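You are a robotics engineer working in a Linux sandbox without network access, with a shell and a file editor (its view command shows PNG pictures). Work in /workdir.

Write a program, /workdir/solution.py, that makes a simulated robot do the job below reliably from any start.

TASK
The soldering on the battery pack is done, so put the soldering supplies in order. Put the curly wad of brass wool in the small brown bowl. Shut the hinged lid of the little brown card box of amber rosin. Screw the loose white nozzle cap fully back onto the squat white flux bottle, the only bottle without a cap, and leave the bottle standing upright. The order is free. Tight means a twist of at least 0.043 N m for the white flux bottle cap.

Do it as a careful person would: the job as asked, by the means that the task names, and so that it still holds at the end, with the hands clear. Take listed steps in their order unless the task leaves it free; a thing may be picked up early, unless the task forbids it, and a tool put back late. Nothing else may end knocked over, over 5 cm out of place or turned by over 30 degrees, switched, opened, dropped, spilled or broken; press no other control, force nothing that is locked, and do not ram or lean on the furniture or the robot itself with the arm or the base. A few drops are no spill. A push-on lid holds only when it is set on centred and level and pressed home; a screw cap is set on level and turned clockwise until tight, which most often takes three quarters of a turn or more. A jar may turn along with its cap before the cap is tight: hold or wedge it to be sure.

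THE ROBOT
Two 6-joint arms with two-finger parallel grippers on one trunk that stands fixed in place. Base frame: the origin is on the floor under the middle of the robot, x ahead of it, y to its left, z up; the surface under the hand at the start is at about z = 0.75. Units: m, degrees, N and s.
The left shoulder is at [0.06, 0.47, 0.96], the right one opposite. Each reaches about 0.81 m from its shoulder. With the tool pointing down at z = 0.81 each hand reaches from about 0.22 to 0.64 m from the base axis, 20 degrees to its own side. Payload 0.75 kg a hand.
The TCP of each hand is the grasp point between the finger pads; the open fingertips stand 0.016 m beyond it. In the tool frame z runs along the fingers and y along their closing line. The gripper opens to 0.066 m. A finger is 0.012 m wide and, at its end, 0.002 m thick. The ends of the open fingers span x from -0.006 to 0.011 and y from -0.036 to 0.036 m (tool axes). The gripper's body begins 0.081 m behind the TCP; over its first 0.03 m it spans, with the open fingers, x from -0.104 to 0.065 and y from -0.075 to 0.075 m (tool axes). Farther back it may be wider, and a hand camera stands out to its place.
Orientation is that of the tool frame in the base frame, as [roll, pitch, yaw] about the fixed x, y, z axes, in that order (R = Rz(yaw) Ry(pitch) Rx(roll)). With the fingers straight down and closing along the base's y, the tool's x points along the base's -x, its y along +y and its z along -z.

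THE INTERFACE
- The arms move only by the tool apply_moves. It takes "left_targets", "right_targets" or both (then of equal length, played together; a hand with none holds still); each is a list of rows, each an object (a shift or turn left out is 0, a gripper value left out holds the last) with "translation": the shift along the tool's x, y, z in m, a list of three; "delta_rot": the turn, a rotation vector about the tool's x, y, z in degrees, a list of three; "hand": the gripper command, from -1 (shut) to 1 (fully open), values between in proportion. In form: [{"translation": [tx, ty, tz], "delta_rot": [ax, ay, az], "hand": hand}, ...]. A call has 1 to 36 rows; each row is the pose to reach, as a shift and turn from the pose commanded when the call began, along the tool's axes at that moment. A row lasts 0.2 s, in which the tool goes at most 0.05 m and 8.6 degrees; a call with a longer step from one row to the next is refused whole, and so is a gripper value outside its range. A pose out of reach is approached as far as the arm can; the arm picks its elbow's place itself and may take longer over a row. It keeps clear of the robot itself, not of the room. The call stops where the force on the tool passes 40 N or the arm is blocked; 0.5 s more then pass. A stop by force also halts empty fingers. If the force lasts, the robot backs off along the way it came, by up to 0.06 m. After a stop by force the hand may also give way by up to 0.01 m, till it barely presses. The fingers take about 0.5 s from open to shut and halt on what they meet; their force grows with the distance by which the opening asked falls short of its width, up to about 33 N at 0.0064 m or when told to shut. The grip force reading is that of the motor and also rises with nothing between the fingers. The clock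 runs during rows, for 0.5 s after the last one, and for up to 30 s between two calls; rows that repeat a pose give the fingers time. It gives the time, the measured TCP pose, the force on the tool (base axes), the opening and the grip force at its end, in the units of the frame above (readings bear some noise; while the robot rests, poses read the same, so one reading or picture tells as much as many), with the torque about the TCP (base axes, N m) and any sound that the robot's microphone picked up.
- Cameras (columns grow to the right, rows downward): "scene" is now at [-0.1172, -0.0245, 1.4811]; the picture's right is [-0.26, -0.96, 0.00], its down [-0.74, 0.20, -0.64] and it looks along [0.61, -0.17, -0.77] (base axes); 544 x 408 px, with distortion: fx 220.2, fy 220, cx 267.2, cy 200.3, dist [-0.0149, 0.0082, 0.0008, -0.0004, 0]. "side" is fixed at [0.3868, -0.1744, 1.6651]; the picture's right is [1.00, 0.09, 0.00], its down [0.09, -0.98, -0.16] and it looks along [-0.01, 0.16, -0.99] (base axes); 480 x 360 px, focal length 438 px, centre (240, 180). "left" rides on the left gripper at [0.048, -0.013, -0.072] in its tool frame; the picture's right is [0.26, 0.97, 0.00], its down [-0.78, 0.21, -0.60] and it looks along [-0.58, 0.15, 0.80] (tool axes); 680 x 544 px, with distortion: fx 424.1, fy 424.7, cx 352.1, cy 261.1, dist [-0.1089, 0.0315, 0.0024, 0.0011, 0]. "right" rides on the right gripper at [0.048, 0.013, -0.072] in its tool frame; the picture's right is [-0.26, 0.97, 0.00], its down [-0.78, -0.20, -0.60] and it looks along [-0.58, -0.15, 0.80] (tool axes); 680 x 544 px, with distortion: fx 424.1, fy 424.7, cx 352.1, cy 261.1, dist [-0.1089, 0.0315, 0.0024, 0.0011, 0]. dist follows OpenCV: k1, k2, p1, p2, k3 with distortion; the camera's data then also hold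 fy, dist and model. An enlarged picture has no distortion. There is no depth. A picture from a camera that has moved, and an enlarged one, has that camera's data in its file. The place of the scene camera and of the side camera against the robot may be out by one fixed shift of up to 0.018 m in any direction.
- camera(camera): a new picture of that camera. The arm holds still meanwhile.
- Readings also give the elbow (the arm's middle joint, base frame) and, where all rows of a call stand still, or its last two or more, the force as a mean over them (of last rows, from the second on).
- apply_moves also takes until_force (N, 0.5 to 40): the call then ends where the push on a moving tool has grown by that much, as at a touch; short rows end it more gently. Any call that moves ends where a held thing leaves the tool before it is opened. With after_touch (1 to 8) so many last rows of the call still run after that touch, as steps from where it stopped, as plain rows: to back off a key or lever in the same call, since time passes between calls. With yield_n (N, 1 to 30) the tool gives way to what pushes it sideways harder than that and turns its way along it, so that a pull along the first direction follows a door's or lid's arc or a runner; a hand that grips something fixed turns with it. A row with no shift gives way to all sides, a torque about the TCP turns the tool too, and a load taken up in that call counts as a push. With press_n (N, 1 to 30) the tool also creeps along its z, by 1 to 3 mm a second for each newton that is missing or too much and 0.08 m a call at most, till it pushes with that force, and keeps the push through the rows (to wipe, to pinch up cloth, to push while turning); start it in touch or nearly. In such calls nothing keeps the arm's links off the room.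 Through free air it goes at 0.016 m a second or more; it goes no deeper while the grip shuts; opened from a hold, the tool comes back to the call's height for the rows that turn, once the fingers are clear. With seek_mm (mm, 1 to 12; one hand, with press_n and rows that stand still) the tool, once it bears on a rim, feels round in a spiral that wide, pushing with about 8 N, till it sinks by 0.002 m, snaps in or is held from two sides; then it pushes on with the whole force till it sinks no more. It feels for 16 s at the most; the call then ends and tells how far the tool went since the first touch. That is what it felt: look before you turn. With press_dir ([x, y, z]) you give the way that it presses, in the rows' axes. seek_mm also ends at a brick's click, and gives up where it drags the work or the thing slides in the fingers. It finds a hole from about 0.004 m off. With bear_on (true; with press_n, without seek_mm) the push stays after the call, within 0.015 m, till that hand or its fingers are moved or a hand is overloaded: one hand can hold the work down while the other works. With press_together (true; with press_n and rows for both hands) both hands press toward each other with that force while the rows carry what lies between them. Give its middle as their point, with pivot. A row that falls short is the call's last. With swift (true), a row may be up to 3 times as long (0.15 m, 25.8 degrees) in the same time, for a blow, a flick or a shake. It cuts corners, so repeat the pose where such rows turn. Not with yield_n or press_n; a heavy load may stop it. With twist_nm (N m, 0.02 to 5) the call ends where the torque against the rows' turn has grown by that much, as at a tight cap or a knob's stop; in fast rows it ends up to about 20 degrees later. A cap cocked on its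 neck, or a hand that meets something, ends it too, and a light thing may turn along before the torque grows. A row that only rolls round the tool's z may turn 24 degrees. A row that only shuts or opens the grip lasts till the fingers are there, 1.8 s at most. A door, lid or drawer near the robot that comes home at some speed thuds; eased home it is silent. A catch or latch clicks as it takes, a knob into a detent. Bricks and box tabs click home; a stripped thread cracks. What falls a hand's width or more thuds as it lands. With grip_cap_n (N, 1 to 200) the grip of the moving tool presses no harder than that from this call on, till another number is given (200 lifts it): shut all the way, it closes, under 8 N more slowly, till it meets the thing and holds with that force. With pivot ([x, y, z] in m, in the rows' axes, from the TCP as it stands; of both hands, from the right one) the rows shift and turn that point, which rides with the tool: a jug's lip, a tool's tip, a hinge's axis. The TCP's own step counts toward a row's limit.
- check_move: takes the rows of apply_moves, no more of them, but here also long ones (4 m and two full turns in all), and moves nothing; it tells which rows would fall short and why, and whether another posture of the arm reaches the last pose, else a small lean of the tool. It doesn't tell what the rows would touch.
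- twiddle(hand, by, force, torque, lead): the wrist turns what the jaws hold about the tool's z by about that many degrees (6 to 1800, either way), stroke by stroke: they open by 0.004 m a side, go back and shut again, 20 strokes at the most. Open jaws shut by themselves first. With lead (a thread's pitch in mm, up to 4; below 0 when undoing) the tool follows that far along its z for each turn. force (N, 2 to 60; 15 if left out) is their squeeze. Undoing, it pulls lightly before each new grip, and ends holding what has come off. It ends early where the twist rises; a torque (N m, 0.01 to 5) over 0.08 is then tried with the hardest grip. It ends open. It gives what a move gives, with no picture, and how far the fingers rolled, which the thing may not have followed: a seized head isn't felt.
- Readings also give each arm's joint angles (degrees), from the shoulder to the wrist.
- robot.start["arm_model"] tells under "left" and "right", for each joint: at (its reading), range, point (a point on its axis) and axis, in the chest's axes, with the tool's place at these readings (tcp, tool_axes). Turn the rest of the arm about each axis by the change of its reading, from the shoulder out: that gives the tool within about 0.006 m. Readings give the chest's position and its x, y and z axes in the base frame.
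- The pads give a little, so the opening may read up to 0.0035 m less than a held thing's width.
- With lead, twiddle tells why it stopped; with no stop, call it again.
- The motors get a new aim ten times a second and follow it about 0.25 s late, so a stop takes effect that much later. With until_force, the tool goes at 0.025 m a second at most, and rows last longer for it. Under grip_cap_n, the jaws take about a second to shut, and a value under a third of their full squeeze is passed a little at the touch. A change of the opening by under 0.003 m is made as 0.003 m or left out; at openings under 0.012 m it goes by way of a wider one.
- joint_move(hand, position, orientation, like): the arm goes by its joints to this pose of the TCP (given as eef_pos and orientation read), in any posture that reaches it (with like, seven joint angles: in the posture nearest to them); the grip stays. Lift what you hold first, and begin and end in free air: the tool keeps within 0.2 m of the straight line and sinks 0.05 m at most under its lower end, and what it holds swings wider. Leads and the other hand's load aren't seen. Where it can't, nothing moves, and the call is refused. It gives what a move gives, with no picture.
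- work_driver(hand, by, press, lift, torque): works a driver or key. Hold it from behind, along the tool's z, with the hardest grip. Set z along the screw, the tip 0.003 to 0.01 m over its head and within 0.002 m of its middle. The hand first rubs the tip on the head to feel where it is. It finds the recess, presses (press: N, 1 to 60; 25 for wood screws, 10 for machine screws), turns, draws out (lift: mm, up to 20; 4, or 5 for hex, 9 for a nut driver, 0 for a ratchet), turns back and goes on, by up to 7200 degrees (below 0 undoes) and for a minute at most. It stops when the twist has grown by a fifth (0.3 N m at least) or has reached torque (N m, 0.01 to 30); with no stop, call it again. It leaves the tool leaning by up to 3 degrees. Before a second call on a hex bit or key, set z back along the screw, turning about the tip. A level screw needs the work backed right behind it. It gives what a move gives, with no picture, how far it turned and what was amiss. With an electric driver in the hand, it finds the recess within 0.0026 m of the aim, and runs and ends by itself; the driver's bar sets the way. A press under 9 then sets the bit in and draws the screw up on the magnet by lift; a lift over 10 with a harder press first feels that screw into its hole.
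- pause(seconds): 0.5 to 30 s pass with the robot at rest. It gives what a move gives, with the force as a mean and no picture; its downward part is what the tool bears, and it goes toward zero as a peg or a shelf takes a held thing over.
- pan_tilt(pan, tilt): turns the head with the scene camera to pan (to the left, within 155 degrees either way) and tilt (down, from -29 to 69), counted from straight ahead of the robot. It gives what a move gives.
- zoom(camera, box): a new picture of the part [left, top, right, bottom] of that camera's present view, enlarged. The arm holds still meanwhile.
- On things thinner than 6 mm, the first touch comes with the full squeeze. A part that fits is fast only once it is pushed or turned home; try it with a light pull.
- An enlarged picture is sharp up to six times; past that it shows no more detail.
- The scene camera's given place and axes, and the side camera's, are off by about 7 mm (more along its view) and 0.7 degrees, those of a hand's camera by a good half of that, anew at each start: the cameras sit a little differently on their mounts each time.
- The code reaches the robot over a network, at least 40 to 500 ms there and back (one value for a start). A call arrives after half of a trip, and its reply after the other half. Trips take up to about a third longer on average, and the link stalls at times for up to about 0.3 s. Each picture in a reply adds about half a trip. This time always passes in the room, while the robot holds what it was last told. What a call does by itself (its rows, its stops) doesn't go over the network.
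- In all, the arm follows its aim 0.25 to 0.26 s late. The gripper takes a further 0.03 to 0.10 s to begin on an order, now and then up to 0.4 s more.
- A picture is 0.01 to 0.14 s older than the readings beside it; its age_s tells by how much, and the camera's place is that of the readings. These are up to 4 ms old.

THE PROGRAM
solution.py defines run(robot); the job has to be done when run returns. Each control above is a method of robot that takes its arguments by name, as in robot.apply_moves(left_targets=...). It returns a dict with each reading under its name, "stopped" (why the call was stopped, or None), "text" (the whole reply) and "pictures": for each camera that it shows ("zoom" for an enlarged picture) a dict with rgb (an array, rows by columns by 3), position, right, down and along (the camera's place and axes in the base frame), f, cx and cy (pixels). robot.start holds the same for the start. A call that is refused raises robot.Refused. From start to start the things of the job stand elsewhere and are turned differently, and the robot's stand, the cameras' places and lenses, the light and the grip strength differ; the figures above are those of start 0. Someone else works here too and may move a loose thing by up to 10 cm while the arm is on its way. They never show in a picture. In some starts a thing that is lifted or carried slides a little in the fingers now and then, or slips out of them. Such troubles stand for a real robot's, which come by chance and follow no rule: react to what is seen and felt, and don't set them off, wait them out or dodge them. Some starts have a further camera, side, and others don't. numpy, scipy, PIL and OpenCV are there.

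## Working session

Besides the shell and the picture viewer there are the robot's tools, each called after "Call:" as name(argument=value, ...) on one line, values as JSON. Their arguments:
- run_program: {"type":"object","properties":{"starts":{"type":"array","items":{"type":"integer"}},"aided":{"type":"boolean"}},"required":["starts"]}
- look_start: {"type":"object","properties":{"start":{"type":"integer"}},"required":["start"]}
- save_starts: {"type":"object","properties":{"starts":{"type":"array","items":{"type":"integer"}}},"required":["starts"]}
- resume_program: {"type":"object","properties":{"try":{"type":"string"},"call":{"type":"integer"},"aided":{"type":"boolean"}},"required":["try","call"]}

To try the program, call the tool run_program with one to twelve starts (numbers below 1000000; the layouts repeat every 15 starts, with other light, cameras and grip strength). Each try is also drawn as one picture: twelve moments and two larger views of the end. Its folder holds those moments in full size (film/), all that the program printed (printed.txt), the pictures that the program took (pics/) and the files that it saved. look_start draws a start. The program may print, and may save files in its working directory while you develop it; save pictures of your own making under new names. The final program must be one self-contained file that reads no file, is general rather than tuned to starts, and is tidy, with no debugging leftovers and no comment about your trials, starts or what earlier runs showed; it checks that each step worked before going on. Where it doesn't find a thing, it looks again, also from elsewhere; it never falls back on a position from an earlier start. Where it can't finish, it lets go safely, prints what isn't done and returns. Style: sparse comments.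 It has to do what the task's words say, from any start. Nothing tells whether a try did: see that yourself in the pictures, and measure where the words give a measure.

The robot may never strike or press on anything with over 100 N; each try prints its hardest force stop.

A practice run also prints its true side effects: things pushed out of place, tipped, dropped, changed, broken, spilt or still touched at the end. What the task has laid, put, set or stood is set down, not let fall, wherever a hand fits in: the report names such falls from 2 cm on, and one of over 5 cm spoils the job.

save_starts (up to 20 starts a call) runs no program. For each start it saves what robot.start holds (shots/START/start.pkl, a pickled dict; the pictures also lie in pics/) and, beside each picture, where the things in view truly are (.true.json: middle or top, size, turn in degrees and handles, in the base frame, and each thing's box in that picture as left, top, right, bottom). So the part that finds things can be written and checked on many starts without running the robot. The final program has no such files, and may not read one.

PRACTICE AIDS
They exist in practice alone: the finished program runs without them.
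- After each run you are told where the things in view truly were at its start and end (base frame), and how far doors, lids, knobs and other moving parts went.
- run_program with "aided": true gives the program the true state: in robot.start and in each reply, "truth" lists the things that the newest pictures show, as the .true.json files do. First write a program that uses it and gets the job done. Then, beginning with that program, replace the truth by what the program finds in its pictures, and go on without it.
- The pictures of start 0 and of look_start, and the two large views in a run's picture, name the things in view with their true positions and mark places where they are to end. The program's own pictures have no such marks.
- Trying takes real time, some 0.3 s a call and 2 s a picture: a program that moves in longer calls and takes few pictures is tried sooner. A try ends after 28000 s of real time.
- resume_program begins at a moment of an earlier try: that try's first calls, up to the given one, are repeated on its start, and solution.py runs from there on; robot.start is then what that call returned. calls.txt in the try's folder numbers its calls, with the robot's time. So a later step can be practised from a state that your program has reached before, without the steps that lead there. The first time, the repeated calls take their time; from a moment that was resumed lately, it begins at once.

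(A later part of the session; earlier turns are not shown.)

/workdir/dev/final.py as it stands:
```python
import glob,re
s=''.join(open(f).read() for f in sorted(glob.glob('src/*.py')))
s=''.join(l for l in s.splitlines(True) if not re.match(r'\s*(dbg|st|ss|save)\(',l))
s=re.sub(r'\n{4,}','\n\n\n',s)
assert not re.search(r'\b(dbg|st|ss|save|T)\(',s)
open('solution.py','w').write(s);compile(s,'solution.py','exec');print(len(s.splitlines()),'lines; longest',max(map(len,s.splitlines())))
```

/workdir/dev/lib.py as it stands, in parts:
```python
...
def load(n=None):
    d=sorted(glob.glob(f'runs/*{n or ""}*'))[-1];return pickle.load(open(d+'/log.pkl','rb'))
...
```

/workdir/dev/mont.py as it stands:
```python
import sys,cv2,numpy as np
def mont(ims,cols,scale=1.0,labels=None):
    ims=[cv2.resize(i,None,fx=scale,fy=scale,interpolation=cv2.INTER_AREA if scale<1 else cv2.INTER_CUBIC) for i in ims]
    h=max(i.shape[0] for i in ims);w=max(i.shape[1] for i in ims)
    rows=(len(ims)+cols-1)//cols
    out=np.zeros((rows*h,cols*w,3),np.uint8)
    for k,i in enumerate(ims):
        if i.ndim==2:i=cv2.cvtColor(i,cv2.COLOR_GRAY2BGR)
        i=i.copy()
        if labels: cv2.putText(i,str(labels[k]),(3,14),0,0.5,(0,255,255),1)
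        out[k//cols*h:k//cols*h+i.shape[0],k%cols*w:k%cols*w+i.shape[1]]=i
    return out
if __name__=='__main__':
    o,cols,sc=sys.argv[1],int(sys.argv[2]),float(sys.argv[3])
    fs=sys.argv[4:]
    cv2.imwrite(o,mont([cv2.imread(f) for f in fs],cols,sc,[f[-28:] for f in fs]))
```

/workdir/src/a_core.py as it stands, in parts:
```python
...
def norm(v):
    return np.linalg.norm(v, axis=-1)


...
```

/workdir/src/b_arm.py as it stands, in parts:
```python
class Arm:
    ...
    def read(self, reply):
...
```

Call:
run_program(starts=[274,195,196], aided=true)

```text
start 274: the program ran to its end; ended at 252 s after 163 calls; force stops 0; side effects: none; picture: runs/054_start274/film.png
truly, at the start (base frame, m): brass wool wad middle [0.443, -0.08, 0.758], turned -76.0 degrees; brown scrap bowl middle [0.564, -0.208, 0.764], turned -129.0 degrees; rosin box lid middle [0.469, 0.07, 0.779], turned to 110.0 degrees (shut 0.0, open 140.0); white flux bottle middle [0.543, -0.048, 0.785], turned 158.0 degrees; red balance wire middle [0.281, 0.131, 0.798]; white balance wire middle [0.272, 0.115, 0.797]; yellow balance wire middle [0.278, 0.14, 0.795]; work lamp head middle [0.512, 0.243, 0.919], turned to -0.0 degrees (shut -35.0, open 35.0); bare battery pack middle [0.297, 0.124, 0.773], turned -106.0 degrees; red power lead middle [0.225, 0.112, 0.79]; grey power lead middle [0.359, 0.191, 0.779]; solder wire middle [0.413, 0.192, 0.78]; solder spool middle [0.425, 0.19, 0.763], turned -90.0 degrees; rosin box middle [0.45, 0.07, 0.757], turned -90.0 degrees; pink wire offcut middle [0.371, 0.2, 0.751]; iron switch middle [0.304, -0.115, 0.773], turned to -12.0 degrees (shut -12.0, open 12.0)
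truly, at the end (base frame, m): brass wool wad middle [0.439, -0.08, 0.758], turned -73.0 degrees; brown scrap bowl middle [0.574, -0.247, 0.764], turned -112.0 degrees; rosin box lid middle [0.469, 0.07, 0.779], turned to 110.0 degrees (shut 0.0, open 140.0); white flux bottle middle [0.444, -0.162, 0.785], turned 102.0 degrees; work lamp head middle [0.512, 0.243, 0.919], turned to -0.0 degrees (shut -35.0, open 35.0); red balance wire middle [0.281, 0.131, 0.798]; yellow balance wire middle [0.278, 0.14, 0.795]; white flux bottle cap middle [0.444, -0.162, 0.827], turned -137.0 degrees; pliers handle middle [0.324, -0.273, 0.758], turned to 0.0 degrees (shut 0.0, open 32.0); combination pliers middle [0.352, -0.251, 0.758], turned -90.0 degrees; white balance wire middle [0.272, 0.115, 0.797]; grey power lead middle [0.359, 0.191, 0.779]; tweezers leg middle [0.287, 0.237, 0.754], turned to -0.0 degrees (shut 0.0, open 5.0); steel tweezers middle [0.287, 0.251, 0.754], turned -69.0 degrees; red power lead middle [0.225, 0.112, 0.79]; iron switch middle [0.304, -0.115, 0.773], turned to -12.0 degrees (shut -12.0, open 12.0)
truly, parts that move: rosin box lid turns from 0 (shut) to 140 (open) degrees: 110 at the start, 110 to 110 on the way, 110 at the end; work lamp head turns from -35 (shut) to 35 (open) degrees: -0 at the start, -0 to -0 on the way, -0 at the end; iron switch turns from -12 (shut) to 12 (open) degrees: -12 at the start, -12 to -12 on the way, -12 at the end; pliers handle turns from 0 (shut) to 32 (open) degrees: 0 at the start, 0 to 0 on the way, 0 at the end; tweezers leg turns from 0 (shut) to 5 (open) degrees: -0 at the start, -0 to -0 on the way, -0 at the end; glue gun trigger turns from 0 (shut) to 20 (open) degrees: -0 at the start, -0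 to -0 on the way, -0 at the end

start 195: the program ran to its end; ended at 233 s after 158 calls; force stops 0; side effects: none; picture: runs/054_start195/film.png
truly, at the start (base frame, m): brass wool wad middle [0.479, -0.039, 0.758], turned 97.0 degrees; brown scrap bowl middle [0.516, -0.245, 0.764], turned -114.0 degrees; rosin box lid middle [0.469, 0.07, 0.779], turned to 110.0 degrees (shut 0.0, open 140.0); white flux bottle middle [0.567, -0.031, 0.785], turned 132.0 degrees; iron switch middle [0.304, -0.115, 0.773], turned to -12.0 degrees (shut -12.0, open 12.0); soldering iron middle [0.328, -0.067, 0.76], turned -118.0 degrees; combination pliers middle [0.352, -0.251, 0.758], turned -90.0 degrees; red balance wire middle [0.281, 0.131, 0.798]; white balance wire middle [0.272, 0.115, 0.797]; pliers handle middle [0.325, -0.273, 0.758], turned to 0.0 degrees (shut 0.0, open 32.0); yellow balance wire middle [0.278, 0.14, 0.795]; red power lead middle [0.225, 0.112, 0.79]; bare battery pack middle [0.297, 0.124, 0.773], turned -106.0 degrees; work lamp head middle [0.512, 0.244, 0.919], turned to -0.0 degrees (shut -35.0, open 35.0); grey power lead middle [0.359, 0.191, 0.779]; white flux bottle cap middle [0.54, -0.115, 0.768], turned -90.0 degrees
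truly, at the end (base frame, m): brass wool wad middle [0.479, -0.039, 0.758], turned 97.0 degrees; brown scrap bowl middle [0.516, -0.245, 0.764], turned -114.0 degrees; rosin box lid middle [0.469, 0.07, 0.779], turned to 110.0 degrees (shut 0.0, open 140.0); white flux bottle middle [0.438, -0.118, 0.785], turned -72.0 degrees; work lamp head middle [0.512, 0.244, 0.919], turned to -0.0 degrees (shut -35.0, open 35.0); red balance wire middle [0.281, 0.131, 0.798]; yellow balance wire middle [0.278, 0.14, 0.795]; white balance wire middle [0.272, 0.115, 0.797]; grey power lead middle [0.359, 0.191, 0.779]; pliers handle middle [0.325, -0.273, 0.758], turned to 0.0 degrees (shut 0.0, open 32.0); combination pliers middle [0.352, -0.251, 0.758], turned -90.0 degrees; tweezers leg middle [0.287, 0.237, 0.754], turned to -0.0 degrees (shut 0.0, open 5.0); steel tweezers middle [0.287, 0.251, 0.754], turned -69.0 degrees; red power lead middle [0.225, 0.112, 0.79]; white flux bottle cap middle [0.438, -0.118, 0.827], turned -153.0 degrees; solder wire middle [0.413, 0.192, 0.78]
truly, parts that move: rosin box lid turns from 0 (shut) to 140 (open) degrees: 110 at the start, 110 to 110 on the way, 110 at the end; iron switch turns from -12 (shut) to 12 (open) degrees: -12 at the start, -12 to -12 on the way, -12 at the end; pliers handle turns from 0 (shut) to 32 (open) degrees: 0 at the start, 0 to 0 on the way, 0 at the end; work lamp head turns from -35 (shut) to 35 (open) degrees: -0 at the start, -0 to -0 on the way, -0 at the end; tweezers leg turns from 0 (shut) to 5 (open) degrees: -0 at the start, -0 to -0 on the way, -0 at the end; glue gun trigger turns from 0 (shut) to 20 (open) degrees: -0 at the start, -0 to -0 on the way, -0 at the end

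start 196: the program ran to its end; ended at 200 s after 155 calls; force stops 0; side effects: none; picture: runs/054_start196/film.png
truly, at the start (base frame, m): brass wool wad middle [0.482, -0.034, 0.758], turned 9.0 degrees; brown scrap bowl middle [0.54, -0.311, 0.764], turned 156.0 degrees; rosin box lid middle [0.469, 0.07, 0.779], turned to 110.0 degrees (shut 0.0, open 140.0); white flux bottle middle [0.555, -0.043, 0.785], turned 172.0 degrees; iron switch middle [0.304, -0.115, 0.773], turned to -12.0 degrees (shut -12.0, open 12.0); combination pliers middle [0.352, -0.251, 0.758], turned -90.0 degrees; pliers handle middle [0.324, -0.273, 0.758], turned to 0.0 degrees (shut 0.0, open 32.0); soldering iron middle [0.328, -0.067, 0.76], turned -118.0 degrees; red balance wire middle [0.281, 0.131, 0.798]; white balance wire middle [0.272, 0.115, 0.797]; yellow balance wire middle [0.278, 0.14, 0.795]; red power lead middle [0.225, 0.112, 0.79]; bare battery pack middle [0.297, 0.124, 0.773], turned -106.0 degrees; white flux bottle cap middle [0.54, -0.115, 0.768], turned -90.0 degrees; grey power lead middle [0.359, 0.191, 0.779]; work lamp head middle [0.512, 0.243, 0.919], turned to -0.0 degrees (shut -35.0, open 35.0)
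truly, at the end (base frame, m): brass wool wad middle [0.482, -0.034, 0.758], turned 9.0 degrees; brown scrap bowl middle [0.54, -0.311, 0.764], turned 156.0 degrees; rosin box lid middle [0.469, 0.07, 0.779], turned to 110.0 degrees (shut 0.0, open 140.0); white flux bottle middle [0.491, -0.193, 0.785], turned 84.0 degrees; work lamp head middle [0.512, 0.243, 0.919], turned to -0.0 degrees (shut -35.0, open 35.0); red balance wire middle [0.281, 0.131, 0.798]; yellow balance wire middle [0.278, 0.14, 0.795]; white balance wire middle [0.272, 0.115, 0.797]; grey power lead middle [0.359, 0.191, 0.779]; pliers handle middle [0.324, -0.273, 0.758], turned to 0.0 degrees (shut 0.0, open 32.0); tweezers leg middle [0.287, 0.237, 0.754], turned to -0.0 degrees (shut 0.0, open 5.0); steel tweezers middle [0.287, 0.251, 0.754], turned -69.0 degrees; combination pliers middle [0.352, -0.251, 0.758], turned -90.0 degrees; red power lead middle [0.225, 0.112, 0.79]; solder wire middle [0.413, 0.192, 0.78]; bare battery pack middle [0.297, 0.124, 0.773], turned -106.0 degrees
truly, parts that move: rosin box lid turns from 0 (shut) to 140 (open) degrees: 110 at the start, 110 to 110 on the way, 110 at the end; iron switch turns from -12 (shut) to 12 (open) degrees: -12 at the start, -12 to -12 on the way, -12 at the end; pliers handle turns from 0 (shut) to 32 (open) degrees: 0 at the start, 0 to 0 on the way, 0 at the end; work lamp head turns from -35 (shut) to 35 (open) degrees: -0 at the start, -0 to -0 on the way, -0 at the end; tweezers leg turns from 0 (shut) to 5 (open) degrees: -0 at the start, -0 to -0 on the way, -0 at the end; glue gun trigger turns from 0 (shut) to 20 (open) degrees: -0 at the start, -0 to -0 on the way, -0 at the end
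```

```bash
cd /workdir; python3 dev/final.py; grep -E "\] (seat|lifted|TROUBLE|END|lags)" runs/053*/dbg.txt | cut -c9-330
```

```text
1383 lines; longest 118grep: runs/053*/dbg.txt: No such file or directory
```

```bash
cd /workdir; grep -E "\] (seat|lifted|TROUBLE|END)" runs/054*/dbg.txt | cut -c9-200; python3 - <<'E'
exec(open('dev/lib.py').read())
L=load('054_start274');last={}
for i,(n,kw,r) in enumerate(L):
    for t in r.get('truth',[]):
        if t['name'] in('brown scrap bowl','brass wool wad','white flux bottle cap'):
            c=np.array(t['centre'])
            if t['name'] in last and norm(c-last[t['name']][1])>.002 and i<100:print(last[t['name']][0],'->',i,t['name'],c*1000)
            last[t['name']]=(i,c)
E
head -60 runs/054_start274/dbg.txt | cut -c1-170
```

```text
_start195/dbg.txt:[92] seat [ 0.18  3.19 69.87] [[0.445, -0.12, 0.838], 16.0, 1] [[0.445, -0.123, 0.785], 103.0, 0]
_start195/dbg.txt:[94] lifted 1. [ 444.72 -123.1   749.22] [[0.445, -0.123, 0.785], 103.0, 0]
_start195/dbg.txt:[105] seat [-1.33 -1.38 63.51] [[0.444, -0.124, 0.831], 16.0, 1] [[0.444, -0.125, 0.785], 103.0, 1]
_start195/dbg.txt:[107] lifted 1. [ 447.81 -120.71  774.02] [[0.447, -0.121, 0.809], 103.0, 1]
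_start195/dbg.txt:[156] END 59. [[0.438, -0.118, 0.827], -153.0, 0] [[0.438, -0.118, 0.785], -72.0, 0]
_start196/dbg.txt:[92] seat [ 0.6   2.89 69.8 ] [[0.492, -0.189, 0.838], -24.0, 1] [[0.491, -0.192, 0.785], -162.0, 0]
_start196/dbg.txt:[94] lifted 1. [ 496.12 -194.03  749.69] [[0.492, -0.192, 0.785], -162.0, 0]
_start196/dbg.txt:[104] seat [-1.61 -1.59 63.68] [[0.49, -0.193, 0.831], -24.0, 1] [[0.49, -0.194, 0.785], -162.0, 1]
_start196/dbg.txt:[106] lifted 1. [ 496.68 -192.91  770.29] [[0.492, -0.191, 0.806], -162.0, 0]
_start196/dbg.txt:[153] END 59. [[0.491, -0.193, 0.827], -138.0, 0] [[0.491, -0.193, 0.785], 84.0, 0]
_start274/dbg.txt:[104] seat [-0.08  2.9  69.66] [[0.453, -0.15, 0.838], -81.0, 2] [[0.452, -0.154, 0.785], 156.0, 0]
_start274/dbg.txt:[106] lifted 1. [ 448.32 -153.88  749.2 ] [[0.452, -0.154, 0.785], 156.0, 0]
_start274/dbg.txt:[116] seat [ 0.94  0.6  71.83] [[0.454, -0.153, 0.837], -82.0, 3] [[0.452, -0.154, 0.785], 156.0, 0]
_start274/dbg.txt:[118] lifted 1. [ 449.5  -153.43  767.95] [[0.453, -0.154, 0.803], 156.0, 0]
_start274/dbg.txt:[161] END 59. [[0.444, -0.162, 0.827], -137.0, 0] [[0.444, -0.162, 0.785], 102.0, 0]
39 -> 40 brass wool wad [439. -80. 758.]
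59 -> 60 white flux bottle cap [ 540. -114.  783.]
60 -> 61 brown scrap bowl [ 571. -246.  764.]
60 -> 61 white flux bottle cap [ 504. -229.  779.]
62 -> 63 white flux bottle cap [ 505. -228.  768.]
64 -> 65 brown scrap bowl [ 574. -247.  764.]
80 -> 81 white flux bottle cap [ 485. -238.  886.]
81 -> 82 white flux bottle cap [ 431. -164.  868.]
82 -> 83 white flux bottle cap [ 433. -163.  848.]
83 -> 84 white flux bottle cap [ 433. -161.  849.]
85 -> 86 white flux bottle cap [ 453. -154.  851.]
87 -> 88 white flux bottle cap [ 451. -155.  841.]
89 -> 90 white flux bottle cap [ 454. -149.  840.]
[0] STEP cap_bottle
[10] mount right 1. [ 2.51 -0.99 -2.46] [-0.29 -0.04 -0.26]
[10] best 0.11 [44.22 22.48 76.57  0.01 81.01  4.09]
[14] body 1. 1. 748.35
[14] sight cap 0.22 [ 537.06 -116.76  750.  ] [ 37.06 -16.76] [[0.54, -0.115, 0.768], -90.0, 0]
[14] body 1. 1. 751.7
[14] sight bottle 0.22 [537.07 -49.19 750.  ] [37.07 50.81] [[0.543, -0.048, 0.785], 158.0, 0]
[14] best 0.44 [ 33.33  38.    72.08  30.75  40.25 118.08]
[18] body 1. 1. 750.34
[18] sight bottle 0.06 [536.35 -45.66 750.  ] [-0.72  3.53] [[0.543, -0.048, 0.785], 158.0, 0]
[18] best 0.1 [42.17 29.76 92.7   1.44 29.42  4.7 ]
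[22] body 1. 1. 749.87
[22] sight bottle 0.06 [537.38 -47.4  750.  ] [ 1.03 -1.75] [[0.543, -0.048, 0.785], 158.0, 0]
[22] best 0.11 [39.11 25.75 71.34  3.06 81.56  5.93]
[25] body 1. 1. 750.13
[25] sight cap 0.22 [ 532.57 -113.89  750.  ] [-4.48  2.88] [[0.54, -0.115, 0.768], -90.0, 0]
[25] body 1. 1. 749.95
[25] sight bottle 0.22 [535.62 -46.88 750.  ] [-1.44 69.88] [[0.543, -0.048, 0.785], 158.0, 0]
[25] best 0.11 [44.98 10.54 94.36  3.17 73.86  6.56]
[28] spot [ 450.97 -151.58  750.  ] 44.95
[28] best 0.3 [40.23 42.67 68.78  3.17 43.31  1.8 ]
[31] body 1. 0.97 749.8
[31] sight bottle 0.03 [536.44 -47.39 750.  ] [ 0.82 -0.51] [[0.543, -0.048, 0.785], 158.0, 0]
[33] body 1. 1. 750.12
[33] sight bottle 0.03 [537.72 -46.6  750.  ] [1.28 0.79] [[0.543, -0.048, 0.785], 158.0, 0]
[35] settled [-0.86 -1.16  0.43]
[36] body 1. 1. 750.44
[36] sight bottle 0.03 [539.5  -45.19 750.  ] [1.78 1.42] [[0.543, -0.048, 0.785], 158.0, 0]
[38] clasp p [534.32 -49.87 796.56] q5 1.91 lead [-0.02 -1.58 -0.47  0.01 -0.01 -0.01] F [-1.5, -1.4, 0.3] Mz -0.04 w 0.048 11.9 
[38] best 0.52 [40.12 50.77 60.23  3.17 44.37  1.9 ]
[41] hold [12.25 -0.1  45.27] [-22.69   0.04 -52.61] 1. [[0.451, -0.153, 0.796], 156.0, 0]
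[42] down p [ 445.28 -155.56  796.56] q5 1.16 lead [-0.06 -0.02 -0.2   0.07 -0.42 -0.03] F [-5.7, -3.3, 8.1] Mz 0.04 w 0.0478 11.7 
[46] body 1. 0.79 751.24
[46] sight bottle 0.03 [ 450.07 -152.57  750.  ] [-0.53 -1.29] [[0.452, -0.154, 0.785], 156.0, 0]
[46] best 0.11 [40.3  10.49 94.23  3.25 74.31  6.68]
[49] spot [ 499.5  -227.94  750.  ] 31.18
[49] best 0.34 [40.47 48.2  62.09 -9.83 59.57 57.34]
[52] body 1. 1. 749.42
[52] sight cap 0.03 [ 535.05 -113.69  750.  ] [2.47 0.2 ] [[0.54, -0.115, 0.768], -90.0, 0]
[54] body 1. 1. 749.82
[54] sight cap 0.03 [ 534.6  -113.34  750.  ] [-0.44  0.35] [[0.54, -0.115, 0.768], -90.0, 0]
[56] settled [-0.6  -0.33  0.67]
[57] body 1. 1. 750.01
[57] sight cap 0.03 [ 534.32 -113.06  750.  ] [-0.29  0.29] [[0.54, -0.115, 0.768], -90.0, 0]
[59] clasp p [ 532.41 -112.48  771.08] q5 56.63 lead [-0.   -1.65 -0.22  0.05 -0.    0.01] F [5.7, 4.8, 0.2] Mz 0.09 w 0.0203 12. 
[59] best 0.79 [39.3  53.61 57.71 -9.62 58.51 56.22]
[62] hold [ 3.36 -0.01 20.82] [-13.91   0.28 -55.58] 0.97 [[0.504, -0.229, 0.779], -158.0, 0]
[63] down p [ 499.81 -223.79  771.  ] q5 119.61 lead [-0.09 -0.08 -0.37 -0.34  0.04  0.36] F [-5.8, -1.5, 5.7] Mz -0.05 w 0.0203 11.8 
[67] body 1. 1. 749.6
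[67] sight cap 0.03 [ 501.57 -224.8   750.  ] [1.1  0.51] [[0.505, -0.227, 0.768], -158.0, 0]
[67] best 0. [ 27.74  39.1   77.87   3.08  62.23 -88.08]
[71] body 1. 1. 749.81
[71] sight cap 0.03 [ 501.59 -224.81  750.  ] [ 0.02 -0.01] [[0.505, -0.227, 0.768], -158.0, 0]
[73] body 0.9 1. 750.26
[73] sight cap 0.03 [ 501.77 -225.2   750.  ] [ 0.18 -0.39] [[0.505, -0.227, 0.768], -158.0, 0]
[75] settled [-0.56  0.19 -0.83]
[76] body 0.94 1. 750.02
[76] sight cap 0.03 [ 501.73 -225.55  750.  ] [-0.04 -0.35] [[0.505, -0.227, 0.768], -158.0, 0]
[78] clasp p [ 500.29 -224.45  768.87] q5 -88.18 lead [-0.02 -1.62 -0.41 -0.   -0.21 -0.11] F [2.5, 0.5, 0.1] Mz 0.05 w 0.0204 12.1 
[85] hold [ 1.5  -0.11 19.77] [  0.74   0.4  -57.29] 0.97 [[0.433, -0.161, 0.849], -81.0, 0]
```

```bash
cd /workdir; python3 dev/final.py; cp solution.py solution_055.py; cp -r src dev/src_bak_055; python3 -m pyflakes solution.py 2>&1 | head; grep -n "print\|open(" solution.py
```

```text
1383 lines; longest 118
python3.13: No module named pyflakes
1383:        print(f"Not done: {what} ({reasons[step]}).")
```

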